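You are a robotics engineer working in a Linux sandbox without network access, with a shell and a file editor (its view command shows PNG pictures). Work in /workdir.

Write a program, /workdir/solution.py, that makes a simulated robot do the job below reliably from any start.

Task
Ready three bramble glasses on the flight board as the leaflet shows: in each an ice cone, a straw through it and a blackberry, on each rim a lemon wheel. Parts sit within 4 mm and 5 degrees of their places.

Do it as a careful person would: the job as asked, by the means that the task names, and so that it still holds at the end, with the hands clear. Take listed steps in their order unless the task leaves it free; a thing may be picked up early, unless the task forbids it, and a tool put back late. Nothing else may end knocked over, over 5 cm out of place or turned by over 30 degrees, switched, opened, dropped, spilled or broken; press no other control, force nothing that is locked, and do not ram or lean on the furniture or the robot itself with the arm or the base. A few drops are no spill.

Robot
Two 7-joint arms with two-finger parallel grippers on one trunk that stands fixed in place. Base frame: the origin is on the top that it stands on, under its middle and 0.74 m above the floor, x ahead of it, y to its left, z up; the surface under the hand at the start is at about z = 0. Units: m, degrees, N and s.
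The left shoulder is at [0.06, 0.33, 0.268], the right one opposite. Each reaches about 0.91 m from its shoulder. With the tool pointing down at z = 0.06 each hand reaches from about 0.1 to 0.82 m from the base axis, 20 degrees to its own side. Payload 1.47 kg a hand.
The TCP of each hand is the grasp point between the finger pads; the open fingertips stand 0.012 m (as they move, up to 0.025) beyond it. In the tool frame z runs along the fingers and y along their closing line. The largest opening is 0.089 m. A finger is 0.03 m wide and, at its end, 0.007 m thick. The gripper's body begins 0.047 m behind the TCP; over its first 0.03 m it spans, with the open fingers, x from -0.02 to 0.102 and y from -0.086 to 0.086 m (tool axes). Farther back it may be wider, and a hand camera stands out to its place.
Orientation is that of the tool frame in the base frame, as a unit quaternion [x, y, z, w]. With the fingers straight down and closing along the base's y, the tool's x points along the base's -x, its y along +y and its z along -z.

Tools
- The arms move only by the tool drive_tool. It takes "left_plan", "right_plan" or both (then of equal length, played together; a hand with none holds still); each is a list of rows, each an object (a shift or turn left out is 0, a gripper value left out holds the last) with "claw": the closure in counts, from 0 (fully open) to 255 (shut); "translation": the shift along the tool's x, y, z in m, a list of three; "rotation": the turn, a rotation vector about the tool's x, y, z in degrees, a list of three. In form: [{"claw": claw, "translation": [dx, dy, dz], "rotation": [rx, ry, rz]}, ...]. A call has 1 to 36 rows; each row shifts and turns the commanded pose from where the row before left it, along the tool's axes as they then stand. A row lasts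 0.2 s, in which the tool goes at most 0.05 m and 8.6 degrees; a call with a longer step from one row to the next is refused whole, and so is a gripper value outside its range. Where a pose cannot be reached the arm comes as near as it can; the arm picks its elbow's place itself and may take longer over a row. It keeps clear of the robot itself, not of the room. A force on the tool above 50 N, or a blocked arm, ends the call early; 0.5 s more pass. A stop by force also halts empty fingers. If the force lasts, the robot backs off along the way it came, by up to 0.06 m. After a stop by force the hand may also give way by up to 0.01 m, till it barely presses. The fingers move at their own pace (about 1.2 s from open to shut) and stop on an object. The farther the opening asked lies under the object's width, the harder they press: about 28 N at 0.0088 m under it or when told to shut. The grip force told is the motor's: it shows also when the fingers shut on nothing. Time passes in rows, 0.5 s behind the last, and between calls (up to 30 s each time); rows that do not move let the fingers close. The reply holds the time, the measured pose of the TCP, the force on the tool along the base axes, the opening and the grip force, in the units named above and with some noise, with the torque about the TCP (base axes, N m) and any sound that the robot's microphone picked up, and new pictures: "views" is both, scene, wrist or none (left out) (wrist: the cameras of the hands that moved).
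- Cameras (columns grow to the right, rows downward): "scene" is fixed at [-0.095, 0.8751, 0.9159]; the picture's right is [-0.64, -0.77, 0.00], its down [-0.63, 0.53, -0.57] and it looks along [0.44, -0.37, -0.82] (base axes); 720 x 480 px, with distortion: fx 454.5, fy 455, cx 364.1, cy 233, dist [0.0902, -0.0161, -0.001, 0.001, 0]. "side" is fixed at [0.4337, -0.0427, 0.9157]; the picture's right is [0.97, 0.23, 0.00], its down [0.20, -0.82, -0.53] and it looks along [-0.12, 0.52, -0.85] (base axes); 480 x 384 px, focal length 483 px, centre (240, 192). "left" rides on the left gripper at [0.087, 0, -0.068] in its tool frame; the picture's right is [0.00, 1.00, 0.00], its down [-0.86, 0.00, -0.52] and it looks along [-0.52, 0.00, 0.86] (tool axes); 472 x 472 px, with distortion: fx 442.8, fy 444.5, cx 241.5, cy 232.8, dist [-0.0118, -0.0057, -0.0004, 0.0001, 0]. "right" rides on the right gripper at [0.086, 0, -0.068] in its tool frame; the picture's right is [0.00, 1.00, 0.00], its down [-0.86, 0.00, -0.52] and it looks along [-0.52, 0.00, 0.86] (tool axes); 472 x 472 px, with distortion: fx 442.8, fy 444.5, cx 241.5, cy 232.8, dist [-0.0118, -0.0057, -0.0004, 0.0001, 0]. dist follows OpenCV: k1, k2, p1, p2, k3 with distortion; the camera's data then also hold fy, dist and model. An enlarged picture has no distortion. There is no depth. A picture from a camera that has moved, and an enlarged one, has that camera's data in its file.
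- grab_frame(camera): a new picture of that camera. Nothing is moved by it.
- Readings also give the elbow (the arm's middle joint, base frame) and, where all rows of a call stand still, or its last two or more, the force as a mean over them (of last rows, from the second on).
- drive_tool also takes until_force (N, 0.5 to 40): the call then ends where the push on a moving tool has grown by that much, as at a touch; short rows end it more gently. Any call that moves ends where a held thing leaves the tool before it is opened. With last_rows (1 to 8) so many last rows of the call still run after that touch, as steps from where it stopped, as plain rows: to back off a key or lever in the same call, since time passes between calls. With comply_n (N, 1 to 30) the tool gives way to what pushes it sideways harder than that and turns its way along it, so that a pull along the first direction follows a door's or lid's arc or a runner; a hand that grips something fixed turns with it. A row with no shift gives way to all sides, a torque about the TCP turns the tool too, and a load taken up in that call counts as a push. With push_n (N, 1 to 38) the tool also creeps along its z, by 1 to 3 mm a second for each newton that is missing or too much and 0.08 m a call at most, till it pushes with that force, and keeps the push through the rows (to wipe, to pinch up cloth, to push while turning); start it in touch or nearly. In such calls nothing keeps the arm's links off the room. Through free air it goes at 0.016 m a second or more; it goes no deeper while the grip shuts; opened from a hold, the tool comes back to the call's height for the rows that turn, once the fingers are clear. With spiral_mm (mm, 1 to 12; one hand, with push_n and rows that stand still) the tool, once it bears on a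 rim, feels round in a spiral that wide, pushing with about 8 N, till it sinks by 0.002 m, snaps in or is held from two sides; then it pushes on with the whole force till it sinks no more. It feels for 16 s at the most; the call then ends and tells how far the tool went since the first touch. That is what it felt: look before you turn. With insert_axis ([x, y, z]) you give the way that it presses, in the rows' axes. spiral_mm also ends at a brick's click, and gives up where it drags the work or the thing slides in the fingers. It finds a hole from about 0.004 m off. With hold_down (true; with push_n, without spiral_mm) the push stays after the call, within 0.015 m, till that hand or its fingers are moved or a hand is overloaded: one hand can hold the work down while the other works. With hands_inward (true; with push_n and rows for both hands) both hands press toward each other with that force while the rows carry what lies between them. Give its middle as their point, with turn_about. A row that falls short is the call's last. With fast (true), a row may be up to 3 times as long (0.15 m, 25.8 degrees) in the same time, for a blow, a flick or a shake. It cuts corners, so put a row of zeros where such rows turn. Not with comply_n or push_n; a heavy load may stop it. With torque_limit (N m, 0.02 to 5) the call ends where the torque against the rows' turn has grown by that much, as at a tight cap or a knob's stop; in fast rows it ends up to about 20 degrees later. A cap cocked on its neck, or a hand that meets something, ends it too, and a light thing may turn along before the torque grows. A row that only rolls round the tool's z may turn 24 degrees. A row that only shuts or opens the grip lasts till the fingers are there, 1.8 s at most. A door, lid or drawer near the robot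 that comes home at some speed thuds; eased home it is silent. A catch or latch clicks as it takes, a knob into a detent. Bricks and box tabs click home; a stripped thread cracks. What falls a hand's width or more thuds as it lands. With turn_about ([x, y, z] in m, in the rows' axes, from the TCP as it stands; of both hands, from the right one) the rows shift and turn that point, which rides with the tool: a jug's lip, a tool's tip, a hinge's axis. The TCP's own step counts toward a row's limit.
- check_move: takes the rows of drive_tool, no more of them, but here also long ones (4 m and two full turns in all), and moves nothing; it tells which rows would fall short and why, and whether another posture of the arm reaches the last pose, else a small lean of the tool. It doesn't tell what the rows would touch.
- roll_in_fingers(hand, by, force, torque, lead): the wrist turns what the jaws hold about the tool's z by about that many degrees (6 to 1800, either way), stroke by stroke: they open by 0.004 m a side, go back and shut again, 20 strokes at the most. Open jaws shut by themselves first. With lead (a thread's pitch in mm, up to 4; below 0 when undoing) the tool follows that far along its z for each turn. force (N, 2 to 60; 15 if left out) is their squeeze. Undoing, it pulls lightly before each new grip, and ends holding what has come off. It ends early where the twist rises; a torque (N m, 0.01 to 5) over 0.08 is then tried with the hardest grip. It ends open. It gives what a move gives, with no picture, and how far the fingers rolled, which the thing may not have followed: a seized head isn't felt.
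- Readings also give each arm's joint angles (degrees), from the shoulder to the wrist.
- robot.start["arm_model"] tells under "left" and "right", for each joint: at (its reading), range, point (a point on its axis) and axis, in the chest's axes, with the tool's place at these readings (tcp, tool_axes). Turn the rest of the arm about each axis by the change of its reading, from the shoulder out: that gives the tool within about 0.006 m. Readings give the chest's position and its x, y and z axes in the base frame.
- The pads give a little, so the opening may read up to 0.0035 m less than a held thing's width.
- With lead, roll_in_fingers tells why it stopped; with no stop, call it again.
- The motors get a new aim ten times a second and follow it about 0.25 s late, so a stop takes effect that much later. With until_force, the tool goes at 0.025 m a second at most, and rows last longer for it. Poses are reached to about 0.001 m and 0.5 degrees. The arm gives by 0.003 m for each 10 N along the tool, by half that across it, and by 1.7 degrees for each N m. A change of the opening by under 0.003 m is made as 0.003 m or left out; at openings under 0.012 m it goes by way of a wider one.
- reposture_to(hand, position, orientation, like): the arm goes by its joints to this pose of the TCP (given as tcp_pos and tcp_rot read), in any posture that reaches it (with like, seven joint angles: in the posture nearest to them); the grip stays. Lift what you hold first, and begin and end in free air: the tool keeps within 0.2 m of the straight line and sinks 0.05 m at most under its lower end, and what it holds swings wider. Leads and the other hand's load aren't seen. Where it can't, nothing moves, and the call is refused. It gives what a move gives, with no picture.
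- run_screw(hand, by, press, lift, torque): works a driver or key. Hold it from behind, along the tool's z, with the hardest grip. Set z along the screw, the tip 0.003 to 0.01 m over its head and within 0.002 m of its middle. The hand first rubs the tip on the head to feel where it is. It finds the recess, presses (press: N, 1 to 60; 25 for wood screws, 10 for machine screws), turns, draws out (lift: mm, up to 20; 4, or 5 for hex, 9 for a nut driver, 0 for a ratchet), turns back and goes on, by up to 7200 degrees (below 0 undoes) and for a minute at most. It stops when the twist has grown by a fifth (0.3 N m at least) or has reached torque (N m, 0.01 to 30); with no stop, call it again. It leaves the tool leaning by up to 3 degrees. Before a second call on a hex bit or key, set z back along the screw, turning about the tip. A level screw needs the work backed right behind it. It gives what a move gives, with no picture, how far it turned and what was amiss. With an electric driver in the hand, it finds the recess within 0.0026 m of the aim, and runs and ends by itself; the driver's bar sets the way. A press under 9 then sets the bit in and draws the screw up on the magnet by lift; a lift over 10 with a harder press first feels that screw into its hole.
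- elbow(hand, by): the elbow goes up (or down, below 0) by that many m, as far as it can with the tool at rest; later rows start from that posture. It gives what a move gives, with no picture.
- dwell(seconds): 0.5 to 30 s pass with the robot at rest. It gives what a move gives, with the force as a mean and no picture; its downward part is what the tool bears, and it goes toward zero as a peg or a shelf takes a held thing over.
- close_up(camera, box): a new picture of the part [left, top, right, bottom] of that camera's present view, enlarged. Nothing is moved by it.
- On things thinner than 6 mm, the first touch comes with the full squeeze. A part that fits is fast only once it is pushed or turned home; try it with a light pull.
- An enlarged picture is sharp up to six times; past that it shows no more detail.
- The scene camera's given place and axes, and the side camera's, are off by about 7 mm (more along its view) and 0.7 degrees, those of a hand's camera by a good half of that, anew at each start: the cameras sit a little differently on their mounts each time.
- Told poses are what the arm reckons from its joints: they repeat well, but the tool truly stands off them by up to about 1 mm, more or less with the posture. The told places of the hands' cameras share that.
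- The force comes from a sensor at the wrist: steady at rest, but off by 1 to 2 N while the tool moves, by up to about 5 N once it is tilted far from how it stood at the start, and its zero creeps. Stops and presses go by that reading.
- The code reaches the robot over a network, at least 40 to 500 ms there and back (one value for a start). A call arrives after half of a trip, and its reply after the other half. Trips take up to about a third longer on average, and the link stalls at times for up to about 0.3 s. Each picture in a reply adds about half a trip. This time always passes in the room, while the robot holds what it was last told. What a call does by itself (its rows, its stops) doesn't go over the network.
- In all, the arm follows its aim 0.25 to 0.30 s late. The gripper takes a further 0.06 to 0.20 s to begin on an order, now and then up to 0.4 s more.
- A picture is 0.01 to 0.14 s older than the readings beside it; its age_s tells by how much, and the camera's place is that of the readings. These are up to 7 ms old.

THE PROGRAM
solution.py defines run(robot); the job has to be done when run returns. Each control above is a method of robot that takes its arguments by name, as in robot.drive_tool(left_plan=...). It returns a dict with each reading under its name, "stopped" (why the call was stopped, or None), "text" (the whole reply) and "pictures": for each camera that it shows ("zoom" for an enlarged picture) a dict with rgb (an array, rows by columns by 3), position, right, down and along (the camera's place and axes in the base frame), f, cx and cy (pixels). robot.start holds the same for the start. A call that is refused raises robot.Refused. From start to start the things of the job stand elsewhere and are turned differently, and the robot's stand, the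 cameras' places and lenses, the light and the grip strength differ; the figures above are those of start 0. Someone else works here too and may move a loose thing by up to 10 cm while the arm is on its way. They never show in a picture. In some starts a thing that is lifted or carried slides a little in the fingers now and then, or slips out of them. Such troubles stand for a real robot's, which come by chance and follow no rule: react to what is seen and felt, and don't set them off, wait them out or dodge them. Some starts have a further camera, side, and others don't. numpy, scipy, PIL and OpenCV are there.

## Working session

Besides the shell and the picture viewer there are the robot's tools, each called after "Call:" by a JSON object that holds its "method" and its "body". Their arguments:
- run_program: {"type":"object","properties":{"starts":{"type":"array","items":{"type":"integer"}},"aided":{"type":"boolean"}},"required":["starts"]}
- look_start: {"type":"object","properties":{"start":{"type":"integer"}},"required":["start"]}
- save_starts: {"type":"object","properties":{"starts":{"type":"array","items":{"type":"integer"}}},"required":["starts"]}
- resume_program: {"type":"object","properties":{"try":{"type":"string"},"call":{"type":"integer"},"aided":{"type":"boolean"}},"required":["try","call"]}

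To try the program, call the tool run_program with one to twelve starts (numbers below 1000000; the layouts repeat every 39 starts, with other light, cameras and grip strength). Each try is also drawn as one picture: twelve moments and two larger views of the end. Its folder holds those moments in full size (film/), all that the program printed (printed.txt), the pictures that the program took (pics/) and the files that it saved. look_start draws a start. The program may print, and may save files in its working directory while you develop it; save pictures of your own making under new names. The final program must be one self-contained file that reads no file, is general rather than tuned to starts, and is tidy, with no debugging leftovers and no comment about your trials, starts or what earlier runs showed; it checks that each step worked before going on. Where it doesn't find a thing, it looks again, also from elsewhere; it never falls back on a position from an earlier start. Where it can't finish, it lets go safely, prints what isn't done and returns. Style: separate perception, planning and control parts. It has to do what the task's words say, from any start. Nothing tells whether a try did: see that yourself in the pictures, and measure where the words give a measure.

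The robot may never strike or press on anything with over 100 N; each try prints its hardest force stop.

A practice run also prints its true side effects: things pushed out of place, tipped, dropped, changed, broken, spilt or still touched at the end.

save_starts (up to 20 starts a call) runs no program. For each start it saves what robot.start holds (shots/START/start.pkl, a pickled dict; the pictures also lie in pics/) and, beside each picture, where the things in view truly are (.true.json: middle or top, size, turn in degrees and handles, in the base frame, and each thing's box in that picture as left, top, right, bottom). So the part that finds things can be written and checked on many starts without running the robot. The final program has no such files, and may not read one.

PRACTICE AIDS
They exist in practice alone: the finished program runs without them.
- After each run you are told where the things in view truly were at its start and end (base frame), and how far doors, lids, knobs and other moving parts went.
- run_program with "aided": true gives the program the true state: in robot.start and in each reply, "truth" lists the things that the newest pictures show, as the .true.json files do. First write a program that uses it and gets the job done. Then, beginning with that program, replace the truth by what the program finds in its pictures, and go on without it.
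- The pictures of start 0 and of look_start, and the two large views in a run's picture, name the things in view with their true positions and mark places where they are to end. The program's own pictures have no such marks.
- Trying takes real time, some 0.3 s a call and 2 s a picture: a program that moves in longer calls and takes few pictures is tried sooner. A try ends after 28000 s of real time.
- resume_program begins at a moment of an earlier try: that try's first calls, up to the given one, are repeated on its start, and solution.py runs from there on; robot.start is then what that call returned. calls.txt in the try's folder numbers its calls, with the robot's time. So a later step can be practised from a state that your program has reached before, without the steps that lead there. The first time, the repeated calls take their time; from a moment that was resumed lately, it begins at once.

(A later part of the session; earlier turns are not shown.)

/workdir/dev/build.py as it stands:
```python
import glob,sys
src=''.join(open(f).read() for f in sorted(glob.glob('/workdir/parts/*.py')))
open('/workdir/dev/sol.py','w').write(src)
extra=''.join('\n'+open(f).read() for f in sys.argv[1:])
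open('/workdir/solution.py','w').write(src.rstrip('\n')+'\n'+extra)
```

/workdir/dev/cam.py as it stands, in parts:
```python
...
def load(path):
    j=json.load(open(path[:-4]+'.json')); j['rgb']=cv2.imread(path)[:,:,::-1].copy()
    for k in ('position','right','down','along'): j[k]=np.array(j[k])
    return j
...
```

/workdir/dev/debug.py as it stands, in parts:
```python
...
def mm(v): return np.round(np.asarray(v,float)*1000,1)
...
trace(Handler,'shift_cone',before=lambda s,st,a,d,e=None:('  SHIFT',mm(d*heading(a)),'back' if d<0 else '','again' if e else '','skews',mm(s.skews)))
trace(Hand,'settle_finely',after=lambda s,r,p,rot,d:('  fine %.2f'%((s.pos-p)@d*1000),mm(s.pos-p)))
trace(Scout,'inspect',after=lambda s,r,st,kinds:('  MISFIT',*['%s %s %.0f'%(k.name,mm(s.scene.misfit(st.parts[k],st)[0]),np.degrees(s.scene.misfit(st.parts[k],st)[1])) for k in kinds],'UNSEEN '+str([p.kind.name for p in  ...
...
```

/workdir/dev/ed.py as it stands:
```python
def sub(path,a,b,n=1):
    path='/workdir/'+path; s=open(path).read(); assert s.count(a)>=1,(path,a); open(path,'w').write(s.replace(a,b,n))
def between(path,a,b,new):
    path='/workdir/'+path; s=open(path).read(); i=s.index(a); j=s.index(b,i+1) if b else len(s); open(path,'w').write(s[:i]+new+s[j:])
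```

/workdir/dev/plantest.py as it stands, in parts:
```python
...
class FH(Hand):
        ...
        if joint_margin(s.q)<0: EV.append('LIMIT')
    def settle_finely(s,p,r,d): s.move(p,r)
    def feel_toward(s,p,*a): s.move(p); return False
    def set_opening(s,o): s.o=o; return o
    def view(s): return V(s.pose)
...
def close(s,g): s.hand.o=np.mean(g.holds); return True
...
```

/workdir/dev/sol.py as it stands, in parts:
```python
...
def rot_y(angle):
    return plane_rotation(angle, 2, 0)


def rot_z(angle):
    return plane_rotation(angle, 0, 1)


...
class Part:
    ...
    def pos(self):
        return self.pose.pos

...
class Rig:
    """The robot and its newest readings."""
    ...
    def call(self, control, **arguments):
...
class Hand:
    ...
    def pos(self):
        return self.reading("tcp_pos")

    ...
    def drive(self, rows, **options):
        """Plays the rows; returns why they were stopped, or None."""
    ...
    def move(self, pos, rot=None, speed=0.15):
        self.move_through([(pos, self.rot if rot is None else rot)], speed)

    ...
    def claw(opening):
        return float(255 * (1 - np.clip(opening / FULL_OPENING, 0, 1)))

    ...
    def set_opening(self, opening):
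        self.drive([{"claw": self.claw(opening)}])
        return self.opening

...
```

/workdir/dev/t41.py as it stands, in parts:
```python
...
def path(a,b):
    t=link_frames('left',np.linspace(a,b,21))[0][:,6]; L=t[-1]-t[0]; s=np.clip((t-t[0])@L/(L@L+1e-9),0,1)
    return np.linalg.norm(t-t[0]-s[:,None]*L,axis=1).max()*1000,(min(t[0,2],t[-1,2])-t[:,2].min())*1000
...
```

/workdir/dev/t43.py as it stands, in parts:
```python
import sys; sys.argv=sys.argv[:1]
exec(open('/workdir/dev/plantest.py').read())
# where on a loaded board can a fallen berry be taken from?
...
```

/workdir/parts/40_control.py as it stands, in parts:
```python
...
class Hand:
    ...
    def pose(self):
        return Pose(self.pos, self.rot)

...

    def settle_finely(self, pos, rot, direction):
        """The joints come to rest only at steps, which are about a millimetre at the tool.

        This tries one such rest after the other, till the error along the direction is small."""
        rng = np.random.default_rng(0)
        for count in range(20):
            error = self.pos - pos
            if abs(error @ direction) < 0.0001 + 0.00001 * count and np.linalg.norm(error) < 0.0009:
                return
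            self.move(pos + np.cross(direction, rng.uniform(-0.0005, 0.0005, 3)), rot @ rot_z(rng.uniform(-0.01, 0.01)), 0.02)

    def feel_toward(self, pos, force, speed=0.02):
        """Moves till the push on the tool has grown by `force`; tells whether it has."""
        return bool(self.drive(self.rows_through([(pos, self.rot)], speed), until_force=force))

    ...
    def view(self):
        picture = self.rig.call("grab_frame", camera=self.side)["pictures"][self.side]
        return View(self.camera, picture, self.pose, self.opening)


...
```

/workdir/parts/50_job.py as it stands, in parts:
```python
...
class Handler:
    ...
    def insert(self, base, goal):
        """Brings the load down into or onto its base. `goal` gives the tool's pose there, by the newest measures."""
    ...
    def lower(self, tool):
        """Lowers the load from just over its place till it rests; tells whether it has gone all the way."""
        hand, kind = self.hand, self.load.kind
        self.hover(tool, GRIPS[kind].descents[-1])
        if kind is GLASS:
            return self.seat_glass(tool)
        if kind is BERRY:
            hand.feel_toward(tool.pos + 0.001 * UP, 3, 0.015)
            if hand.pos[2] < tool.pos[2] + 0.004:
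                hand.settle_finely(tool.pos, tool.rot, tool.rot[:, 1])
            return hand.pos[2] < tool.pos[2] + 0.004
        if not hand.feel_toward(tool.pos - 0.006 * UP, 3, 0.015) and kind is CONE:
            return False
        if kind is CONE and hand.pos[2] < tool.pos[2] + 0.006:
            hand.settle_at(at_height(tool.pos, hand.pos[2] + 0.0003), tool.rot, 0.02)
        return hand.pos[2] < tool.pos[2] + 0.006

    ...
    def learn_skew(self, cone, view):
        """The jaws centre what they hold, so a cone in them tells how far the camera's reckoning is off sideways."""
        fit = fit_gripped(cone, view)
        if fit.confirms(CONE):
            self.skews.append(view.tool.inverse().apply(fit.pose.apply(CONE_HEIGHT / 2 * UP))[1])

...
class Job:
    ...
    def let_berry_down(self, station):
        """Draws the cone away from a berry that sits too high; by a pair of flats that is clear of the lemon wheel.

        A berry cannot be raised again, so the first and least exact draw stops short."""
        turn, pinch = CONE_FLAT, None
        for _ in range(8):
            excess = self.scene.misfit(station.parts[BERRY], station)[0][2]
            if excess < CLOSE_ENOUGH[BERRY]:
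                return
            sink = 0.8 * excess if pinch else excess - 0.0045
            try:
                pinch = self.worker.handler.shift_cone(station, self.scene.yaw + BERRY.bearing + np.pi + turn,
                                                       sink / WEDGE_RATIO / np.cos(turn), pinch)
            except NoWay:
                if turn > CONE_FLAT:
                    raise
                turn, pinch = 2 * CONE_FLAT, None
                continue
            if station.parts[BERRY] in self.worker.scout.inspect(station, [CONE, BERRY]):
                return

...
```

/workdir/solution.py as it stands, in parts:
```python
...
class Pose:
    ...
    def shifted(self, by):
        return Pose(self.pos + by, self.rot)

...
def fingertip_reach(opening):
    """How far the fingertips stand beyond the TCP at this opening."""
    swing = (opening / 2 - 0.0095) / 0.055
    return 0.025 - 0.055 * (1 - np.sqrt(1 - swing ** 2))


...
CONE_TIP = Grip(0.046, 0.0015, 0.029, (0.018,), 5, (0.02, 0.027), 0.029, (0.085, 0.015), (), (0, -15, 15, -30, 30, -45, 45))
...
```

```bash
cd /workdir && sed 's/, /,/g; s/-0\.0/0/g; s/0\.0/0/g' runs/076_start86/log.txt | head -60 | cut -c1-150
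```

```text
[[0,-0.1,0.2],[0,-0.2,0],[0,0,-0.1],[0,0,0.1],[0,0,-0.1],[0,0,0]]
[[ 0.   0.   0.   0.   0.   0.   0. ]
 [-0.1  0.   0.   0.   0.   0.  -0.1]
 [ 0.   0.   0.   0.   0.   0.   0. ]
 [ 0.   0.   0.   0.   0.   0.   0. ]
 [ 0.   0.   0.   0.   0.   0.   0. ]
 [ 0.   0.   0.   0.   0.   0.   0. ]]
[[0.1,0,0],[0,0,0],[-0.1,0.1,0.8],[0,0,-0.1],[-0.1,0,0],[0.1,0,0]]
[[ 0.   0.   0.   0.   0.   0.   0. ]
 [ 0.   0.   0.   0.   0.   0.   0. ]
 [ 0.   0.   0.  -0.1  0.   0.2  0. ]
 [ 0.   0.   0.   0.   0.   0.   0. ]
 [ 0.   0.   0.   0.   0.   0.   0. ]
 [ 0.   0.   0.   0.   0.   0.   0. ]]
[[0,0,0],[-0.1,0,-0.3],[0,0,0],[0,0,0],[0,0,-0.1],[0,0,0]]
[[ 0.   0.   0.   0.   0.   0.   0. ]
 [ 0.   0.2  0.1 -0.2  0.1  0.2 -0.2]
 [ 0.   0.   0.   0.   0.   0.   0. ]
 [ 0.   0.   0.   0.   0.   0.   0. ]
 [ 0.   0.   0.   0.   0.   0.   0. ]
 [ 0.   0.   0.   0.   0.   0.   0. ]]
[[-0.1,0.1,-0.1],[0,0,0],[0,0,-0.1],[0,0,0],[0,0,0],[0,0,0]]
[[0.  0.1 0.  0.  0.  0.  0. ]
 [0.  0.  0.  0.  0.  0.  0. ]
 [0.  0.  0.  0.  0.  0.  0. ]
 [0.  0.  0.  0.  0.  0.  0. ]
 [0.  0.  0.  0.  0.  0.  0. ]
 [0.  0.  0.  0.  0.  0.  0. ]]
[[0.1,0,0.1],[0,0,-0.1],[0,0,0],[0,0,0],[0,0,-0.1],[0,0,0]]
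[[ 0.   0.   0.   0.   0.   0.   0. ]
 [ 0.   0.   0.   0.  -0.1  0.   0. ]
 [ 0.   0.   0.   0.   0.1  0.   0. ]
 [ 0.   0.   0.   0.  -0.1  0.   0. ]
 [ 0.   0.   0.   0.   0.1  0.   0. ]
 [ 0.   0.   0.   0.   0.   0.   0. ]]
[[0,-0.1,-0.2],[0,0,0],[0,0,0],[0,0,0],[0,0,0],[0,0,0]]
[[ 0.   0.   0.   0.   0.  -0.1  0.2]
 [ 0.   0.   0.   0.1  0.   0.   0. ]
 [ 0.   0.   0.   0.   0.   0.   0. ]
 [ 0.   0.   0.   0.   0.   0.   0. ]
 [ 0.   0.   0.   0.   0.   0.   0. ]
 [ 0.   0.   0.   0.   0.   0.   0. ]]
[[0,0,0.2],[0.1,-0.1,-0.1],[-0.1,0,0],[0.1,0,0],[0,0,0],[-0.1,0,0]]
[[0,0.1,-0.1],[0,0,0],[0,0,0],[0,0,0],[0,0,-0.1],[0,0,0]]
[[0,0,0],[0,0,-0.1],[-0.7,-0.3,0.2],[0.1,0,0],[0.8,0.3,-0.1],[0,0,0]]
[[0,0.2,1.1],[0,0,-0.1],[0,0,0],[0,0,0],[0,0,-0.1],[0,0,0.1]]
[[0.2,-0.1,-0.1],[0,0,-0.1],[0,0,0],[-0.1,0,0],[0.1,-0.1,0],[0,0.1,0]]
[[0.4,-0.6,0.5],[-0.1,0,0],[0,0,-0.1],[0.1,0,0],[-0.1,0,0],[0,0,0]]
[[0,-0.1,0.1],[0,0,-0.1],[0,0,0],[0,0,0],[0,0,-0.1],[0,0,0]]
[[-0.3,0.2,-0.1],[0,0,-0.1],[0,0,0],[0,0,0],[0,0,0],[0,0,0]]
[[0.2,-0.1,0],[0,-0.1,0],[0,0.1,-0.1],[0,0,0.1],[0,0,-0.1],[0,0,0]]
[[-0.1,0.1,-0.1],[0,0,0],[0,0,0],[0,-0.1,0],[0,0,-0.1],[0,0,0]]
[[0.1,-0.1,0],[-0.1,0,0],[0,0,-0.1],[0,0,0],[0,0.1,0],[0,-0.1,0]]
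[[-0.2,0.1,-0.2],[0,0,0],[0,0,0],[0,0,0],[0,0,0],[0,0,0]]
[[0.1,-0.1,0.2],[0,0,-0.1],[0,0,0],[0,0,0],[0,0,0],[0,0,0]]
[[0,0,-0.1],[0,0,0],[0,-0.1,-0.1],[0,0,0.1],[0,0.1,-0.1],[0,-0.1,0]]
[[0,0.2,-0.1],[0,0,0],[0,0,0],[-0.1,0,0],[0,-0.1,0.6],[-0.3,0.1,0]]
[[0,0,0],[-0.9,0.5,0.2],[0.1,0,0],[0,0,0],[0,0,-0.1],[0,0,0]]
[[0,0.1,-0.1],[0,0,0],[0,0,-0.1],[0,0,0],[0,0,0],[0,0,0]]
[[0,0,0],[0,0,0],[0,0,-0.1],[0,0,0],[0,0,0],[0,0,0]]
```

```bash
cd /workdir && cat > dev/exp13.py <<'P'
import pickle
def run(robot):
    rig=Rig(robot); h=Hand(rig,'right'); rng=np.random.default_rng(0); D=[]
    rot=h.rot@rot_y(.26)
    for p0 in (np.array([.3,.1,.25]),np.array([.25,-.05,.24])):
        h.move(p0,rot); h.set_opening(.03)
        tip=lambda:(h.pos+h.rot[:,2]*.0235-p0)*1000
        for i in range(60):
            mode=('dwell','claw','zero','zeros')[i%4]
            aim=p0+rng.uniform(-.001,.001,3),rot@rot_z(rng.uniform(-.01,.01))
            h.move(*aim,.02)
            P=[tip()]; Q=[np.degrees(h.posture)]
            rig.call('dwell',seconds=1); P.append(tip()); Q.append(np.degrees(h.posture))
            for k in range(5):
                if mode=='dwell': rig.call('dwell',seconds=1)
                elif mode=='claw': h.set_opening(.018 if h.opening>.024 else .03)
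                elif mode=='zero': h.drive([{}])
                else: h.drive([{}]*5)
                P.append(tip()); Q.append(np.degrees(h.posture))
            D.append((mode,(aim[0]+aim[1][:,2]*.0235-p0)*1000,np.array(P),np.array(Q)))
    pickle.dump(D,open('rec.pkl','wb'))
P
python3 dev/build.py dev/exp13.py
```

```text
(no output)
```

Call:
{"method": "run_program", "body": {"starts": [86], "aided": true}}

```text
start 86: the program ran to its end; ended at 1337 s after 844 calls; force stops 0; side effects: none; picture: runs/077_start86/film.png
truly, at the start (base frame, m): flight board middle [0.288, 0.083, 0.009], turned -96.0 degrees; serving glass middle [0.284, 0.329, 0.048], turned -84.0 degrees; ice cone middle [0.257, -0.177, 0.054], turned -91.0 degrees; purple straw middle [0.394, -0.285, 0.088], turned -108.0 degrees; garnish blackberry middle [0.438, 0.053, 0.013], turned -13.0 degrees; lemon wheel middle [0.413, 0.236, 0.032], turned 9.0 degrees; serving glass middle [0.53, 0.373, 0.048], turned -116.0 degrees; ice cone middle [0.347, -0.179, 0.054], turned -21.0 degrees; purple straw middle [0.437, -0.299, 0.088], turned -107.0 degrees; garnish blackberry middle [0.436, 0.007, 0.013], turned -4.0 degrees; lemon wheel middle [0.42, 0.191, 0.032], turned 9.0 degrees; serving glass middle [0.195, 0.439, 0.048], turned 102.0 degrees; ice cone middle [0.437, -0.18, 0.054], turned 49.0 degrees; purple straw middle [0.48, -0.313, 0.088], turned -108.0 degrees; garnish blackberry middle [0.434, -0.039, 0.013], turned 5.0 degrees; lemon wheel middle [0.427, 0.147, 0.032], turned 9.0 degrees
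truly, at the end (base frame, m): flight board middle [0.288, 0.083, 0.009], turned -96.0 degrees; serving glass middle [0.284, 0.329, 0.048], turned -84.0 degrees; ice cone middle [0.257, -0.177, 0.054], turned -91.0 degrees; purple straw middle [0.394, -0.285, 0.088], turned -108.0 degrees; garnish blackberry middle [0.438, 0.053, 0.013], turned -13.0 degrees; lemon wheel middle [0.413, 0.236, 0.032], turned 9.0 degrees; serving glass middle [0.53, 0.373, 0.048], turned -116.0 degrees; ice cone middle [0.347, -0.179, 0.054], turned -21.0 degrees; purple straw middle [0.437, -0.299, 0.088], turned -107.0 degrees; garnish blackberry middle [0.436, 0.007, 0.013], turned -4.0 degrees; lemon wheel middle [0.42, 0.191, 0.032], turned 9.0 degrees; serving glass middle [0.195, 0.439, 0.048], turned 102.0 degrees; ice cone middle [0.437, -0.18, 0.054], turned 49.0 degrees; purple straw middle [0.48, -0.313, 0.088], turned -108.0 degrees; garnish blackberry middle [0.434, -0.039, 0.013], turned 5.0 degrees; lemon wheel middle [0.427, 0.147, 0.032], turned 9.0 degrees
```

```bash
cd /workdir && python3 - <<'P'
import pickle,numpy as np
np.set_printoptions(precision=1,suppress=True,linewidth=170)
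D=pickle.load(open('runs/077_start86/rec.pkl','rb'))
for m in ('dwell','claw','zero','zeros'):
    J=np.array([np.linalg.norm(np.diff(P,axis=0),axis=1) for k,a,P,Q in D if k==m]); print(m,(J>.3).sum(0),len(J),np.sort(J[:,1:].ravel())[::-1][:10])
for k,a,P,Q in D:
    d=np.diff(P,axis=0); J=np.linalg.norm(d,axis=1)
    if (J[1:]>.3).any(): print(k,'err',P[1]-a,[(i,d[i].round(1).tolist(),np.diff(Q,axis=0)[i].round(1).tolist()) for i in range(1,6) if J[i]>.3][:2])
E=np.array([np.linalg.norm(P[1]-a) for k,a,P,Q in D]); print(np.percentile(E,[25,50,75,95]))
P
```

```text
dwell [6 0 0 0 0 0] 30 [0.1 0.1 0.1 0.1 0.1 0.1 0.1 0.1 0.1 0.1]
claw [2 4 0 5 0 0] 30 [1.1 1.1 1.1 1.1 1.  1.  0.9 0.8 0.8 0.2]
zero [3 0 0 0 0 0] 30 [0.1 0.1 0.1 0.1 0.1 0.1 0.1 0.1 0.1 0.1]
zeros [1 0 0 0 0 0] 30 [0.1 0.1 0.1 0.1 0.1 0.1 0.1 0.1 0.1 0.1]
claw err [0.2 0.1 0.7] [(1, [0.4, -0.7, -0.2], [0.1, -0.5, 0.0, 0.7, -0.3, -0.5, 0.0])]
claw err [ 0.3 -0.4  0.2] [(1, [0.8, 0.5, 0.4], [0.0, 0.2, 0.0, -0.2, 0.0, 0.1, 0.0])]
claw err [ 0.1  0.2 -0.6] [(3, [-0.2, 0.0, 0.8], [-0.1, -0.1, 0.0, -0.1, 0.0, 0.1, 0.0])]
claw err [-0.7 -0.2 -0.7] [(1, [1.0, 0.4, -0.1], [0.0, 0.2, 0.0, -0.2, 0.0, 0.0, -0.1])]
claw err [-0.4 -0.3 -0.7] [(3, [-0.2, 0.0, 1.0], [0.0, 0.0, 0.0, -0.1, 0.0, 0.1, 0.1])]
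claw err [-0.2 -0.6  0.2] [(3, [0.1, -0.1, 1.1], [0.0, 0.0, 0.0, -0.2, 0.0, 0.1, 0.1])]
claw err [-0.1 -0.9  0.8] [(1, [0.7, 0.5, -0.1], [-0.1, 0.2, 0.0, -0.2, 0.0, 0.0, -0.1])]
claw err [-0.4  0.3 -0.8] [(3, [0.1, -0.3, 1.1], [0.0, -0.1, 0.0, -0.1, 0.0, 0.2, 0.0])]
claw err [ 0.   0.  -0.6] [(3, [-0.1, 0.2, 1.1], [0.0, -0.1, 0.0, -0.1, 0.0, 0.2, 0.0])]
[0.5 0.7 0.9 1.1]
```

```bash
cd /workdir && cat > dev/exp13.py <<'P'
import pickle
def run(robot):
    rig=Rig(robot); h=Hand(rig,'right'); rng=np.random.default_rng(int(h.pos[0]*1e4)); D=[]
    rot0=h.rot
    for p0,turn in ((np.array([.3,.1,.25]),0),(np.array([.25,-.05,.24]),.8),(np.array([.35,0,.24]),-.8),(np.array([.22,.05,.25]),.3)):
        rot=rot0@rot_z(turn)@rot_y(.26)
        h.move(p0,rot); h.set_opening(.03)
        tip=lambda:(h.pos+h.rot[:,2]*.0235-p0)*1000
        for i in range(48):
            mode=('claw','tiny','claw','tinyrot')[i%4]
            aim=p0+rng.uniform(-.001,.001,3),rot@rot_z(rng.uniform(-.01,.01))
            h.move(*aim,.02)
            P=[tip()]; Q=[np.degrees(h.posture)]
            rig.call('dwell',seconds=1); P.append(tip()); Q.append(np.degrees(h.posture)); O=[]
            for k in range(4):
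                c=h.claw(.018 if h.opening>.024 else .03)
                if mode=='claw': h.drive([{'claw':c}])
                elif mode=='tiny': h.drive([{'claw':c,'translation':[0,0,2e-5]},{'translation':[0,0,-2e-5]},{},{}])
                else: h.drive([{'claw':c},{},{}])
                P.append(tip()); Q.append(np.degrees(h.posture)); O.append(h.opening)
            D.append((mode,(aim[0]+aim[1][:,2]*.0235-p0)*1000,np.array(P),np.array(Q),O))
    pickle.dump(D,open('rec.pkl','wb'))
P
python3 dev/build.py dev/exp13.py
```

```text
(no output)
```

Call:
{"method": "run_program", "body": {"starts": [86,87], "aided": true}}

```text
start 86: the program ran to its end; ended at 1938 s after 1160 calls; force stops 0; side effects: none; picture: runs/078_start86/film.png
truly, at the start (base frame, m): flight board middle [0.288, 0.083, 0.009], turned -96.0 degrees; serving glass middle [0.284, 0.329, 0.048], turned -84.0 degrees; ice cone middle [0.257, -0.177, 0.054], turned -91.0 degrees; purple straw middle [0.394, -0.285, 0.088], turned -108.0 degrees; garnish blackberry middle [0.438, 0.053, 0.013], turned -13.0 degrees; lemon wheel middle [0.413, 0.236, 0.032], turned 9.0 degrees; serving glass middle [0.53, 0.373, 0.048], turned -116.0 degrees; ice cone middle [0.347, -0.179, 0.054], turned -21.0 degrees; purple straw middle [0.437, -0.299, 0.088], turned -107.0 degrees; garnish blackberry middle [0.436, 0.007, 0.013], turned -4.0 degrees; lemon wheel middle [0.42, 0.191, 0.032], turned 9.0 degrees; serving glass middle [0.195, 0.439, 0.048], turned 102.0 degrees; ice cone middle [0.437, -0.18, 0.054], turned 49.0 degrees; purple straw middle [0.48, -0.313, 0.088], turned -108.0 degrees; garnish blackberry middle [0.434, -0.039, 0.013], turned 5.0 degrees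; lemon wheel middle [0.427, 0.147, 0.032], turned 9.0 degrees
truly, at the end (base frame, m): flight board middle [0.288, 0.083, 0.009], turned -96.0 degrees; serving glass middle [0.284, 0.329, 0.048], turned -84.0 degrees; ice cone middle [0.257, -0.177, 0.054], turned -91.0 degrees; purple straw middle [0.394, -0.285, 0.088], turned -108.0 degrees; garnish blackberry middle [0.438, 0.053, 0.013], turned -13.0 degrees; lemon wheel middle [0.413, 0.236, 0.032], turned 9.0 degrees; serving glass middle [0.53, 0.373, 0.048], turned -116.0 degrees; ice cone middle [0.347, -0.179, 0.054], turned -21.0 degrees; purple straw middle [0.437, -0.299, 0.088], turned -107.0 degrees; garnish blackberry middle [0.436, 0.007, 0.013], turned -4.0 degrees; lemon wheel middle [0.42, 0.191, 0.032], turned 9.0 degrees; serving glass middle [0.195, 0.439, 0.048], turned 102.0 degrees; ice cone middle [0.437, -0.18, 0.054], turned 49.0 degrees; purple straw middle [0.48, -0.313, 0.088], turned -108.0 degrees; garnish blackberry middle [0.434, -0.039, 0.013], turned 5.0 degrees; lemon wheel middle [0.427, 0.147, 0.032], turned 9.0 degrees

start 87: the program crashed; ended at 1819 s after 969 calls; force stops 0; side effects: none; picture: runs/078_start87/film.png
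truly, at the start (base frame, m): flight board middle [0.215, 0.028, 0.009], turned 112.0 degrees; serving glass middle [0.25, 0.277, 0.048], turned -73.0 degrees; ice cone middle [0.3, -0.22, 0.054], turned -90.0 degrees; purple straw middle [0.402, -0.328, 0.088], turned -108.0 degrees; garnish blackberry middle [0.435, 0.005, 0.013], turned -19.0 degrees; lemon wheel middle [0.38, 0.197, 0.032], turned 2.0 degrees; serving glass middle [0.375, 0.328, 0.048], turned -72.0 degrees; ice cone middle [0.39, -0.22, 0.054], turned -20.0 degrees; purple straw middle [0.445, -0.341, 0.088], turned -108.0 degrees; garnish blackberry middle [0.428, -0.041, 0.013], turned -10.0 degrees; lemon wheel middle [0.381, 0.152, 0.032], turned 2.0 degrees; serving glass middle [0.511, 0.439, 0.048], turned -73.0 degrees; ice cone middle [0.48, -0.22, 0.054], turned 50.0 degrees; purple straw middle [0.488, -0.355, 0.088], turned -108.0 degrees; garnish blackberry middle [0.421, -0.086, 0.013], turned -1.0 degrees; lemon wheel middle [0.382, 0.107, 0.032], turned 2.0 degrees
truly, at the end (base frame, m): flight board middle [0.215, 0.028, 0.009], turned 112.0 degrees; serving glass middle [0.25, 0.277, 0.048], turned -73.0 degrees; ice cone middle [0.3, -0.22, 0.054], turned -90.0 degrees; purple straw middle [0.402, -0.328, 0.088], turned -108.0 degrees; garnish blackberry middle [0.435, 0.005, 0.013], turned -19.0 degrees; lemon wheel middle [0.38, 0.197, 0.032], turned 2.0 degrees; serving glass middle [0.375, 0.328, 0.048], turned -72.0 degrees; ice cone middle [0.39, -0.22, 0.054], turned -20.0 degrees; purple straw middle [0.445, -0.341, 0.088], turned -108.0 degrees; garnish blackberry middle [0.428, -0.041, 0.013], turned -10.0 degrees; lemon wheel middle [0.381, 0.152, 0.032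], turned 2.0 degrees; serving glass middle [0.511, 0.439, 0.048], turned -73.0 degrees; ice cone middle [0.48, -0.22, 0.054], turned 50.0 degrees; purple straw middle [0.488, -0.355, 0.088], turned -108.0 degrees; garnish blackberry middle [0.421, -0.086, 0.013], turned -1.0 degrees; lemon wheel middle [0.382, 0.107, 0.032], turned 2.0 degrees
Traceback (most recent call last):
  File "solution.py", line 2804, in run
    h.move(*aim,.02)
    ~~~~~~^^^^^^^^^^
  File "solution.py", line 1840, in move
    self.move_through([(pos, self.rot if rot is None else rot)], speed)
    ~~~~~~~~~~~~~~~~~^^^^^^^^^^^^^^^^^^^^^^^^^^^^^^^^^^^^^^^^^^^^^^^^^^
  File "solution.py", line 1837, in move_through
    raise Setback(f"the {self.side} hand was stopped: {stopped}")
<run_path>.Setback: the right hand was stopped: stopped in row 2 (left hand): the arm was blocked (hand on the other arm); the commanded pose is now the measured one
```

```bash
cd /workdir; python3 - <<'P'
import pickle,numpy as np
np.set_printoptions(precision=1,suppress=True,linewidth=170)
for s in (86,87):
  D=pickle.load(open(f'runs/078_start{s}/rec.pkl','rb'))
  for m in ('claw','tiny','tinyrot'):
    J=np.array([np.linalg.norm(np.diff(P,axis=0),axis=1) for k,a,P,Q,O in D if k==m]); print(s,m,(J>.3).sum(0),len(J),np.array([O for k,a,P,Q,O in D if k==m][3])*1000)
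  E=np.array([(np.linalg.norm(P[1]-a),np.linalg.norm(P[2]-P[1]),np.linalg.norm(P[3]-P[2]),np.linalg.norm(P[4]-P[3])) for k,a,P,Q,O in D if k!='tiny'])
  for lo,hi in ((0,.4),(.4,.6),(.6,.8),(.8,3)):
    m=(E[:,0]>=lo)&(E[:,0]<hi); print('  err',lo,hi,m.sum(),(E[m,1:]>.3).sum(0))
P
```

```text
86 claw [18 17  3  2  7] 96 [18.3 30.4 18.3 30.4]
86 tiny [12  3  2  2  1] 48 [18.3 30.4 18.3 30.4]
86 tinyrot [6 4 1 2 5] 48 [18.3 30.4 18.3 30.4]
  err 0 0.4 37 [5 1 3]
  err 0.4 0.6 41 [4 1 0]
  err 0.6 0.8 29 [7 0 0]
  err 0.8 3 37 [5 2 1]Traceback (most recent call last):
  File "<stdin>", line 4, in <module>
FileNotFoundError: [Errno 2] No such file or directory: 'runs/078_start87/rec.pkl'
```

```bash
cd /workdir && python3 - <<'P'
import sys; sys.path.insert(0,'dev')
from ed import *
between('parts/40_control.py','    def settle_finely(','    def feel_toward(','''    def tip_error(self, pos, rot):
        """How far the fingertips are from where they would be with the tool at this pose."""
        return self.pos - pos + fingertip_reach(self.opening) * (self.rot - rot)[:, 2]

    def settle_finely(self, pos, rot, direction):
        """The joints come to rest only at steps, which are about a millimetre at the tool.

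        This tries one such rest after the other, till the error along the direction is small."""
        rng = np.random.default_rng(0)
        for count in range(20):
            error = self.tip_error(pos, rot)
            if abs(error @ direction) < 0.0001 + 0.00001 * count and np.linalg.norm(error) < 0.0009:
                return
            aside, roll = np.cross(direction, rng.uniform(-0.0005, 0.0005, 3)), rot_z(rng.uniform(-0.01, 0.01))
            self.move(pos + aside - self.tip_error(self.pos, rot), rot @ roll, 0.02)

    def settle_to_pinch(self, pos, rot):
        """The fingers' first stroke after a move may shake the joints into another rest, so it is made beforehand."""
        opening = self.opening
        for count in range(1, 7):
            self.settle_finely(pos, rot, rot[:, 1])
            rest = self.pose
            self.set_opening(opening + 0.004 * (count % 2))
            if np.linalg.norm(self.tip_error(rest.pos, rest.rot)) < 0.00025:
                return

''')
sub('parts/40_control.py',"self.move(pos + aside - self.tip_error(self.pos, rot), rot @ roll, 0.02)","self.move(pos + aside, rot @ roll, 0.02)")
sub('parts/50_job.py','''            hand.settle_finely(tool.pos, tool.rot, tool.rot[:, 1])
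            tool = Pose(hand.pos, tool.rot)
            if self.close(CONE_TIP):
                self.learn_skew(cone, hand.view())
''','''            hand.settle_to_pinch(tool.pos, tool.rot)
            if self.close(CONE_TIP):
                self.learn_skew(cone, hand.view())
            tool = tool.shifted((hand.tip_error(tool.pos, tool.rot) @ tool.rot[:, 1]) * tool.rot[:, 1])
''')
sub('parts/50_job.py','sink = 0.8 * excess if pinch else excess - 0.0045','sink = min(0.8 * excess, excess - 0.001) if pinch else excess - 0.0045')
sub('dev/debug.py',"'  fine %.2f'%((s.pos-p)@d*1000),mm(s.pos-p)","'  fine %.2f'%(s.tip_error(p,rot)@d*1000),mm(s.tip_error(p,rot))")
sub('dev/plantest.py',"    def settle_finely(s,p,r,d): s.move(p,r)\n","    def settle_finely(s,p,r,d): s.move(p,r)\n    def settle_to_pinch(s,p,r): s.move(p,r)\n")
P
python3 dev/build.py dev/debug.py; python3 -c "import ast;ast.parse(open('solution.py').read())"; timeout 300 python3 dev/plantest.py 8
```

```text
8 | l0 l-30 l0 | l0 l0 l0 | l15 l15 r0 | r0 r0 r0 | r0 r0 r0 44s
```

Call:
{"method": "run_program", "body": {"starts": [94,95,100,104,112,113,116,96], "aided": true}}

```text
start 94: the program ran to its end; ended at 1932 s after 1386 calls; force stops 0; side effects: none; picture: runs/079_start94/film.png
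truly, at the start (base frame, m): flight board middle [0.298, 0.126, 0.009], turned 85.0 degrees; serving glass middle [0.14, 0.454, 0.048], turned 129.0 degrees; ice cone middle [0.264, -0.131, 0.054], turned -89.0 degrees; purple straw middle [0.199, -0.235, 0.088], turned -100.0 degrees; garnish blackberry middle [0.45, 0.084, 0.013], turned -3.0 degrees; lemon wheel middle [0.466, 0.279, 0.032], turned -12.0 degrees; serving glass middle [0.466, 0.368, 0.048], turned 87.0 degrees; ice cone middle [0.354, -0.128, 0.054], turned -19.0 degrees; purple straw middle [0.243, -0.243, 0.088], turned -100.0 degrees; garnish blackberry middle [0.455, 0.039, 0.013], turned 6.0 degrees; lemon wheel middle [0.457, 0.235, 0.032], turned -12.0 degrees; serving glass middle [0.384, 0.532, 0.048], turned -168.0 degrees; ice cone middle [0.444, -0.126, 0.054], turned 51.0 degrees; purple straw middle [0.288, -0.251, 0.088], turned -100.0 degrees; garnish blackberry middle [0.461, -0.007, 0.013], turned 15.0 degrees; lemon wheel middle [0.448, 0.191, 0.032], turned -12.0 degrees
truly, at the end (base frame, m): flight board middle [0.298, 0.126, 0.009], turned 85.0 degrees; serving glass middle [0.299, 0.126, 0.059], turned 33.0 degrees; ice cone middle [0.309, 0.235, 0.076], turned -49.0 degrees; purple straw middle [0.298, 0.127, 0.106], turned -32.0 degrees; garnish blackberry middle [0.287, 0.251, 0.085], turned 58.0 degrees; lemon wheel middle [0.307, -0.018, 0.105], turned 119.0 degrees; serving glass middle [0.309, 0.235, 0.059], turned 70.0 degrees; ice cone middle [0.288, 0.017, 0.076], turned -77.0 degrees; purple straw middle [0.307, 0.236, 0.106], turned -67.0 degrees; garnish blackberry middle [0.277, 0.14, 0.086], turned 56.0 degrees; lemon wheel middle [0.318, 0.092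, 0.105], turned -62.0 degrees; serving glass middle [0.289, 0.017, 0.059], turned 110.0 degrees; ice cone middle [0.299, 0.126, 0.076], turned 72.0 degrees; purple straw middle [0.287, 0.017, 0.106], turned -66.0 degrees; garnish blackberry middle [0.266, 0.03, 0.086], turned 55.0 degrees; lemon wheel middle [0.328, 0.201, 0.105], turned -62.0 degrees
All three glasses are ready.

start 95: the program ran to its end; ended at 1771 s after 1261 calls; force stops 0; side effects: none; picture: runs/079_start95/film.png
truly, at the start (base frame, m): flight board middle [0.214, 0.549, 0.009], turned 23.0 degrees; serving glass middle [0.265, 0.783, 0.048], turned 107.0 degrees; ice cone middle [0.284, 0.284, 0.054], turned -87.0 degrees; purple straw middle [0.245, 0.13, 0.088], turned -72.0 degrees; garnish blackberry middle [0.461, 0.491, 0.013], turned -6.0 degrees; lemon wheel middle [0.447, 0.662, 0.032], turned 6.0 degrees; serving glass middle [0.468, 0.771, 0.048], turned -139.0 degrees; ice cone middle [0.374, 0.289, 0.054], turned -17.0 degrees; purple straw middle [0.288, 0.144, 0.088], turned -72.0 degrees; garnish blackberry middle [0.464, 0.445, 0.013], turned 3.0 degrees; lemon wheel middle [0.452, 0.617, 0.032], turned 6.0 degrees; serving glass middle [0.505, 0.897, 0.048], turned 98.0 degrees; ice cone middle [0.464, 0.294, 0.054], turned 53.0 degrees; purple straw middle [0.331, 0.158, 0.088], turned -72.0 degrees; garnish blackberry middle [0.467, 0.4, 0.013], turned 12.0 degrees; lemon wheel middle [0.457, 0.572, 0.032], turned 6.0 degrees
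truly, at the end (base frame, m): flight board middle [0.214, 0.549, 0.009], turned 23.0 degrees; serving glass middle [0.112, 0.506, 0.059], turned -140.0 degrees; ice cone middle [0.112, 0.507, 0.076], turned -22.0 degrees; purple straw middle [0.112, 0.508, 0.106], turned -8.0 degrees; lemon wheel middle [0.295, 0.558, 0.105], turned -122.0 degrees; serving glass middle [0.214, 0.549, 0.059], turned -149.0 degrees; ice cone middle [0.214, 0.55, 0.076], turned 10.0 degrees; purple straw middle [0.316, 0.592, 0.106], turned -2.0 degrees; garnish blackberry middle [0.217, 0.576, 0.086], turned -3.0 degrees; lemon wheel middle [0.193, 0.517, 0.105], turned 57.0 degrees; serving glass middle [0.316, 0.591, 0.059], turned 62.0 degrees; ice cone middle [0.317, 0.591, 0.076], turned 99.0 degrees; purple straw middle [0.214, 0.551, 0.106], turned -8.0 degrees; garnish blackberry middle [0.319, 0.617, 0.085], turned -7.0 degrees; lemon wheel middle [0.091, 0.473, 0.105], turned 57.0 degrees; orange house bottle middle [0.3, -0.465, 0.075], turned -80.0 degrees
All three glasses are ready.

start 100: the program ran to its end; ended at 1769 s after 1307 calls; force stops 0; side effects: none; picture: runs/079_start100/film.png
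truly, at the start (base frame, m): flight board middle [0.169, 0.09, 0.009], turned 110.0 degrees; serving glass middle [0.16, 0.443, 0.048], turned 12.0 degrees; ice cone middle [0.241, -0.183, 0.054], turned -91.0 degrees; purple straw middle [0.279, -0.317, 0.088], turned -73.0 degrees; garnish blackberry middle [0.373, 0.029, 0.013], turned -30.0 degrees; lemon wheel middle [0.413, 0.199, 0.032], turned -7.0 degrees; serving glass middle [0.411, 0.29, 0.048], turned -90.0 degrees; ice cone middle [0.331, -0.183, 0.054], turned -21.0 degrees; purple straw middle [0.322, -0.304, 0.088], turned -73.0 degrees; garnish blackberry middle [0.357, -0.015, 0.013], turned -21.0 degrees; lemon wheel middle [0.407, 0.155, 0.032], turned -7.0 degrees; serving glass middle [0.34, 0.408, 0.048], turned -128.0 degrees; ice cone middle [0.421, -0.184, 0.054], turned 49.0 degrees; purple straw middle [0.365, -0.291, 0.088], turned -73.0 degrees; garnish blackberry middle [0.341, -0.058, 0.013], turned -12.0 degrees; lemon wheel middle [0.402, 0.11, 0.032], turned -7.0 degrees
truly, at the end (base frame, m): flight board middle [0.169, 0.09, 0.009], turned 110.0 degrees; serving glass middle [0.133, 0.193, 0.059], turned -88.0 degrees; ice cone middle [0.132, 0.193, 0.076], turned -174.0 degrees; purple straw middle [0.131, 0.194, 0.106], turned 173.0 degrees; garnish blackberry middle [0.105, 0.197, 0.087], turned -99.0 degrees; lemon wheel middle [0.237, -0.036, 0.105], turned -36.0 degrees; serving glass middle [0.17, 0.09, 0.059], turned -84.0 degrees; ice cone middle [0.169, 0.09, 0.076], turned 36.0 degrees; purple straw middle [0.168, 0.089, 0.106], turned -127.0 degrees; garnish blackberry middle [0.143, 0.094, 0.086], turned -96.0 degrees; lemon wheel middle [0.164, 0.17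, 0.105], turned -36.0 degrees; serving glass middle [0.206, -0.014, 0.059], turned 176.0 degrees; ice cone middle [0.206, -0.014, 0.076], turned 35.0 degrees; purple straw middle [0.205, -0.015, 0.106], turned -129.0 degrees; garnish blackberry middle [0.18, -0.01, 0.085], turned -103.0 degrees; lemon wheel middle [0.201, 0.066, 0.105], turned -36.0 degrees
All three glasses are ready.

start 104: the program ran to its end; ended at 2040 s after 1458 calls; force stops 0; side effects: none; picture: runs/079_start104/film.png
truly, at the start (base frame, m): flight board middle [0.208, 0.095, 0.009], turned 119.0 degrees; serving glass middle [0.468, 0.408, 0.048], turned 141.0 degrees; ice cone middle [0.291, -0.201, 0.054], turned -90.0 degrees; purple straw middle [0.293, -0.305, 0.088], turned -121.0 degrees; garnish blackberry middle [0.411, -0.009, 0.013], turned 22.0 degrees; lemon wheel middle [0.394, 0.165, 0.032], turned -3.0 degrees; serving glass middle [0.411, 0.268, 0.048], turned -49.0 degrees; ice cone middle [0.381, -0.201, 0.054], turned -20.0 degrees; purple straw middle [0.332, -0.328, 0.088], turned -121.0 degrees; garnish blackberry middle [0.436, -0.048, 0.013], turned 31.0 degrees; lemon wheel middle [0.392, 0.121, 0.032], turned -3.0 degrees; serving glass middle [0.215, 0.411, 0.048], turned 116.0 degrees; ice cone middle [0.471, -0.202, 0.054], turned 50.0 degrees; purple straw middle [0.371, -0.352, 0.088], turned -121.0 degrees; garnish blackberry middle [0.46, -0.087, 0.013], turned 40.0 degrees; lemon wheel middle [0.389, 0.076, 0.032], turned -3.0 degrees
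truly, at the end (base frame, m): flight board middle [0.208, 0.095, 0.009], turned 119.0 degrees; serving glass middle [0.263, -0.001, 0.059], turned 125.0 degrees; ice cone middle [0.156, 0.19, 0.076], turned -14.0 degrees; purple straw middle [0.155, 0.19, 0.106], turned 13.0 degrees; garnish blackberry middle [0.129, 0.19, 0.085], turned 89.0 degrees; lemon wheel middle [0.191, 0.174, 0.105], turned -27.0 degrees; serving glass middle [0.209, 0.095, 0.059], turned -132.0 degrees; ice cone middle [0.209, 0.096, 0.076], turned 16.0 degrees; purple straw middle [0.207, 0.095, 0.106], turned -14.0 degrees; garnish blackberry middle [0.182, 0.095, 0.086], turned 89.0 degrees; lemon wheel middle [0.298, -0.018, 0.105], turned -26.0 degrees; serving glass middle [0.157, 0.191, 0.059], turned 55.0 degrees; ice cone middle [0.262, -0.001, 0.076], turned 75.0 degrees; purple straw middle [0.261, -0.002, 0.106], turned -82.0 degrees; garnish blackberry middle [0.236, 0.0, 0.086], turned 91.0 degrees; lemon wheel middle [0.244, 0.078, 0.105], turned -27.0 degrees
Not done: the glass of seat 1 is not seen to be in its place; the glass of seat 2 is not seen to be in its place; the glass of seat 3 is not seen to be in its place.

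start 112: the program ran to its end; ended at 1643 s after 1235 calls; force stops 0; side effects: none; picture: runs/079_start112/film.png
truly, at the start (base frame, m): flight board middle [0.149, 0.166, 0.009], turned 2.0 degrees; serving glass middle [0.174, 0.021, 0.048], turned 62.0 degrees; ice cone middle [0.144, -0.175, 0.054], turned -87.0 degrees; purple straw middle [0.308, -0.32, 0.088], turned -72.0 degrees; garnish blackberry middle [0.419, 0.061, 0.013], turned 1.0 degrees; lemon wheel middle [0.449, 0.235, 0.032], turned 0.0 degrees; serving glass middle [0.333, 0.319, 0.048], turned 42.0 degrees; ice cone middle [0.234, -0.17, 0.054], turned -17.0 degrees; purple straw middle [0.35, -0.306, 0.088], turned -72.0 degrees; garnish blackberry middle [0.427, 0.016, 0.013], turned 10.0 degrees; lemon wheel middle [0.449, 0.19, 0.032], turned 0.0 degrees; serving glass middle [0.296, 0.459, 0.048], turned 39.0 degrees; ice cone middle [0.323, -0.164, 0.054], turned 53.0 degrees; purple straw middle [0.393, -0.292, 0.088], turned -72.0 degrees; garnish blackberry middle [0.436, -0.029, 0.013], turned 19.0 degrees; lemon wheel middle [0.449, 0.145, 0.032], turned 0.0 degrees
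truly, at the end (base frame, m): flight board middle [0.149, 0.166, 0.009], turned 2.0 degrees; serving glass middle [0.038, 0.162, 0.059], turned -39.0 degrees; ice cone middle [0.039, 0.162, 0.076], turned 140.0 degrees; purple straw middle [0.039, 0.163, 0.106], turned 98.0 degrees; garnish blackberry middle [0.05, 0.186, 0.086], turned -27.0 degrees; lemon wheel middle [0.227, 0.147, 0.105], turned 37.0 degrees; serving glass middle [0.149, 0.166, 0.059], turned 24.0 degrees; ice cone middle [0.149, 0.166, 0.076], turned 79.0 degrees; purple straw middle [0.15, 0.167, 0.106], turned -112.0 degrees; garnish blackberry middle [0.161, 0.19, 0.084], turned 149.0 degrees; lemon wheel middle [0.117, 0.142, 0.105], turned -143.0 degrees; serving glass middle [0.259, 0.171, 0.059], turned -49.0 degrees; ice cone middle [0.26, 0.17, 0.076], turned 79.0 degrees; purple straw middle [0.26, 0.172, 0.106], turned -98.0 degrees; garnish blackberry middle [0.271, 0.194, 0.085], turned -29.0 degrees; lemon wheel middle [0.007, 0.138, 0.105], turned 37.0 degrees
All three glasses are ready.

start 113: the program ran to its end; ended at 1541 s after 1257 calls; force stops 0; side effects: none; picture: runs/079_start113/film.png
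truly, at the start (base frame, m): flight board middle [0.215, 0.204, 0.009], turned -91.0 degrees; serving glass middle [0.06, 0.441, 0.048], turned 162.0 degrees; ice cone middle [0.237, -0.058, 0.054], turned -93.0 degrees; purple straw middle [0.252, -0.194, 0.088], turned -105.0 degrees; garnish blackberry middle [0.41, 0.136, 0.013], turned -10.0 degrees; lemon wheel middle [0.363, 0.294, 0.032], turned 20.0 degrees; serving glass middle [0.382, 0.401, 0.048], turned -103.0 degrees; ice cone middle [0.327, -0.062, 0.054], turned -23.0 degrees; purple straw middle [0.295, -0.206, 0.088], turned -105.0 degrees; garnish blackberry middle [0.41, 0.09, 0.013], turned -1.0 degrees; lemon wheel middle [0.379, 0.252, 0.032], turned 20.0 degrees; serving glass middle [0.378, 0.574, 0.048], turned 130.0 degrees; ice cone middle [0.416, -0.066, 0.054], turned 47.0 degrees; purple straw middle [0.339, -0.218, 0.088], turned -105.0 degrees; garnish blackberry middle [0.41, 0.044, 0.013], turned 8.0 degrees; lemon wheel middle [0.394, 0.21, 0.032], turned 20.0 degrees
truly, at the end (base frame, m): flight board middle [0.215, 0.204, 0.009], turned -90.0 degrees; serving glass middle [0.217, 0.203, 0.059], turned -3.0 degrees; ice cone middle [0.217, 0.312, 0.076], turned 18.0 degrees; purple straw middle [0.215, 0.313, 0.106], turned 57.0 degrees; garnish blackberry middle [0.193, 0.325, 0.084], turned -115.0 degrees; lemon wheel middle [0.238, 0.28, 0.105], turned 124.0 degrees; serving glass middle [0.217, 0.313, 0.059], turned -55.0 degrees; ice cone middle [0.216, 0.203, 0.076], turned 46.0 degrees; purple straw middle [0.215, 0.203, 0.106], turned 14.0 degrees; garnish blackberry middle [0.194, 0.216, 0.086], turned -125.0 degrees; lemon wheel middle [0.239, 0.171, 0.105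], turned -55.0 degrees; serving glass middle [0.215, 0.092, 0.059], turned 51.0 degrees; ice cone middle [0.214, 0.094, 0.076], turned 47.0 degrees; purple straw middle [0.213, 0.094, 0.106], turned -106.0 degrees; garnish blackberry middle [0.192, 0.106, 0.087], turned 62.0 degrees; lemon wheel middle [0.237, 0.06, 0.105], turned -57.0 degrees
All three glasses are ready.

start 116: the program ran to its end; ended at 1454 s after 1148 calls; force stops 0; side effects: none; picture: runs/079_start116/film.png
truly, at the start (base frame, m): flight board middle [0.303, 0.161, 0.009], turned 90.0 degrees; serving glass middle [0.12, 0.449, 0.048], turned 144.0 degrees; ice cone middle [0.241, -0.082, 0.054], turned -90.0 degrees; purple straw middle [0.293, -0.221, 0.088], turned -65.0 degrees; garnish blackberry middle [0.414, 0.11, 0.013], turned -4.0 degrees; lemon wheel middle [0.423, 0.315, 0.032], turned 18.0 degrees; serving glass middle [0.104, 0.175, 0.048], turned 65.0 degrees; ice cone middle [0.331, -0.083, 0.054], turned -20.0 degrees; purple straw middle [0.334, -0.202, 0.088], turned -65.0 degrees; garnish blackberry middle [0.419, 0.064, 0.013], turned 5.0 degrees; lemon wheel middle [0.437, 0.272, 0.032], turned 18.0 degrees; serving glass middle [0.41, 0.461, 0.048], turned 19.0 degrees; ice cone middle [0.421, -0.083, 0.054], turned 50.0 degrees; purple straw middle [0.375, -0.183, 0.088], turned -65.0 degrees; garnish blackberry middle [0.423, 0.019, 0.013], turned 14.0 degrees; lemon wheel middle [0.451, 0.229, 0.032], turned 18.0 degrees
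truly, at the end (base frame, m): flight board middle [0.303, 0.162, 0.009], turned 90.0 degrees; serving glass middle [0.303, 0.052, 0.059], turned 47.0 degrees; ice cone middle [0.303, 0.16, 0.076], turned -73.0 degrees; purple straw middle [0.305, 0.052, 0.106], turned -60.0 degrees; garnish blackberry middle [0.326, 0.26, 0.085], turned -118.0 degrees; lemon wheel middle [0.28, 0.305, 0.105], turned -56.0 degrees; serving glass middle [0.303, 0.161, 0.059], turned 160.0 degrees; ice cone middle [0.303, 0.272, 0.076], turned 17.0 degrees; purple straw middle [0.304, 0.161, 0.106], turned -31.0 degrees; garnish blackberry middle [0.327, 0.149, 0.085], turned -121.0 degrees; lemon wheel middle [0.281, 0.084, 0.105], turned 125.0 degrees; serving glass middle [0.302, 0.272, 0.059], turned 5.0 degrees; ice cone middle [0.304, 0.053, 0.076], turned 46.0 degrees; purple straw middle [0.304, 0.272, 0.106], turned -30.0 degrees; garnish blackberry middle [0.327, 0.04, 0.086], turned -121.0 degrees; lemon wheel middle [0.281, 0.193, 0.105], turned 125.0 degrees
All three glasses are ready.

start 96: the program ran to its end; ended at 1940 s after 1245 calls; force stops 0; side effects: none; picture: runs/079_start96/film.png
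truly, at the start (base frame, m): flight board middle [0.232, 0.288, 0.009], turned -87.0 degrees; serving glass middle [0.135, 0.528, 0.048], turned -61.0 degrees; ice cone middle [0.242, 0.016, 0.054], turned -83.0 degrees; purple straw middle [0.219, -0.086, 0.088], turned -92.0 degrees; garnish blackberry middle [0.428, 0.238, 0.013], turned -32.0 degrees; lemon wheel middle [0.365, 0.477, 0.032], turned 4.0 degrees; serving glass middle [0.38, 0.576, 0.048], turned 35.0 degrees; ice cone middle [0.331, 0.028, 0.054], turned -13.0 degrees; purple straw middle [0.263, -0.088, 0.088], turned -92.0 degrees; garnish blackberry middle [0.411, 0.196, 0.013], turned -23.0 degrees; lemon wheel middle [0.369, 0.432, 0.032], turned 4.0 degrees; serving glass middle [0.218, 0.651, 0.048], turned -105.0 degrees; ice cone middle [0.421, 0.039, 0.054], turned 57.0 degrees; purple straw middle [0.308, -0.09, 0.088], turned -92.0 degrees; garnish blackberry middle [0.393, 0.153, 0.013], turned -14.0 degrees; lemon wheel middle [0.372, 0.387, 0.032], turned 4.0 degrees
truly, at the end (base frame, m): flight board middle [0.232, 0.288, 0.009], turned -87.0 degrees; serving glass middle [0.231, 0.287, 0.059], turned -122.0 degrees; ice cone middle [0.232, 0.288, 0.076], turned -102.0 degrees; purple straw middle [0.233, 0.287, 0.106], turned 62.0 degrees; garnish blackberry middle [0.248, 0.386, 0.085], turned -116.0 degrees; lemon wheel middle [0.213, 0.208, 0.105], turned 127.0 degrees; serving glass middle [0.225, 0.398, 0.059], turned -73.0 degrees; ice cone middle [0.225, 0.397, 0.076], turned -12.0 degrees; purple straw middle [0.226, 0.398, 0.106], turned 31.0 degrees; garnish blackberry middle [0.254, 0.275, 0.086], turned 66.0 degrees; lemon wheel middle [0.202, 0.43, 0.105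], turned 127.0 degrees; serving glass middle [0.236, 0.178, 0.059], turned -147.0 degrees; ice cone middle [0.236, 0.177, 0.076], turned 49.0 degrees; purple straw middle [0.237, 0.177, 0.106], turned -74.0 degrees; garnish blackberry middle [0.261, 0.166, 0.085], turned 66.0 degrees; lemon wheel middle [0.208, 0.319, 0.105], turned -53.0 degrees
All three glasses are ready.
```

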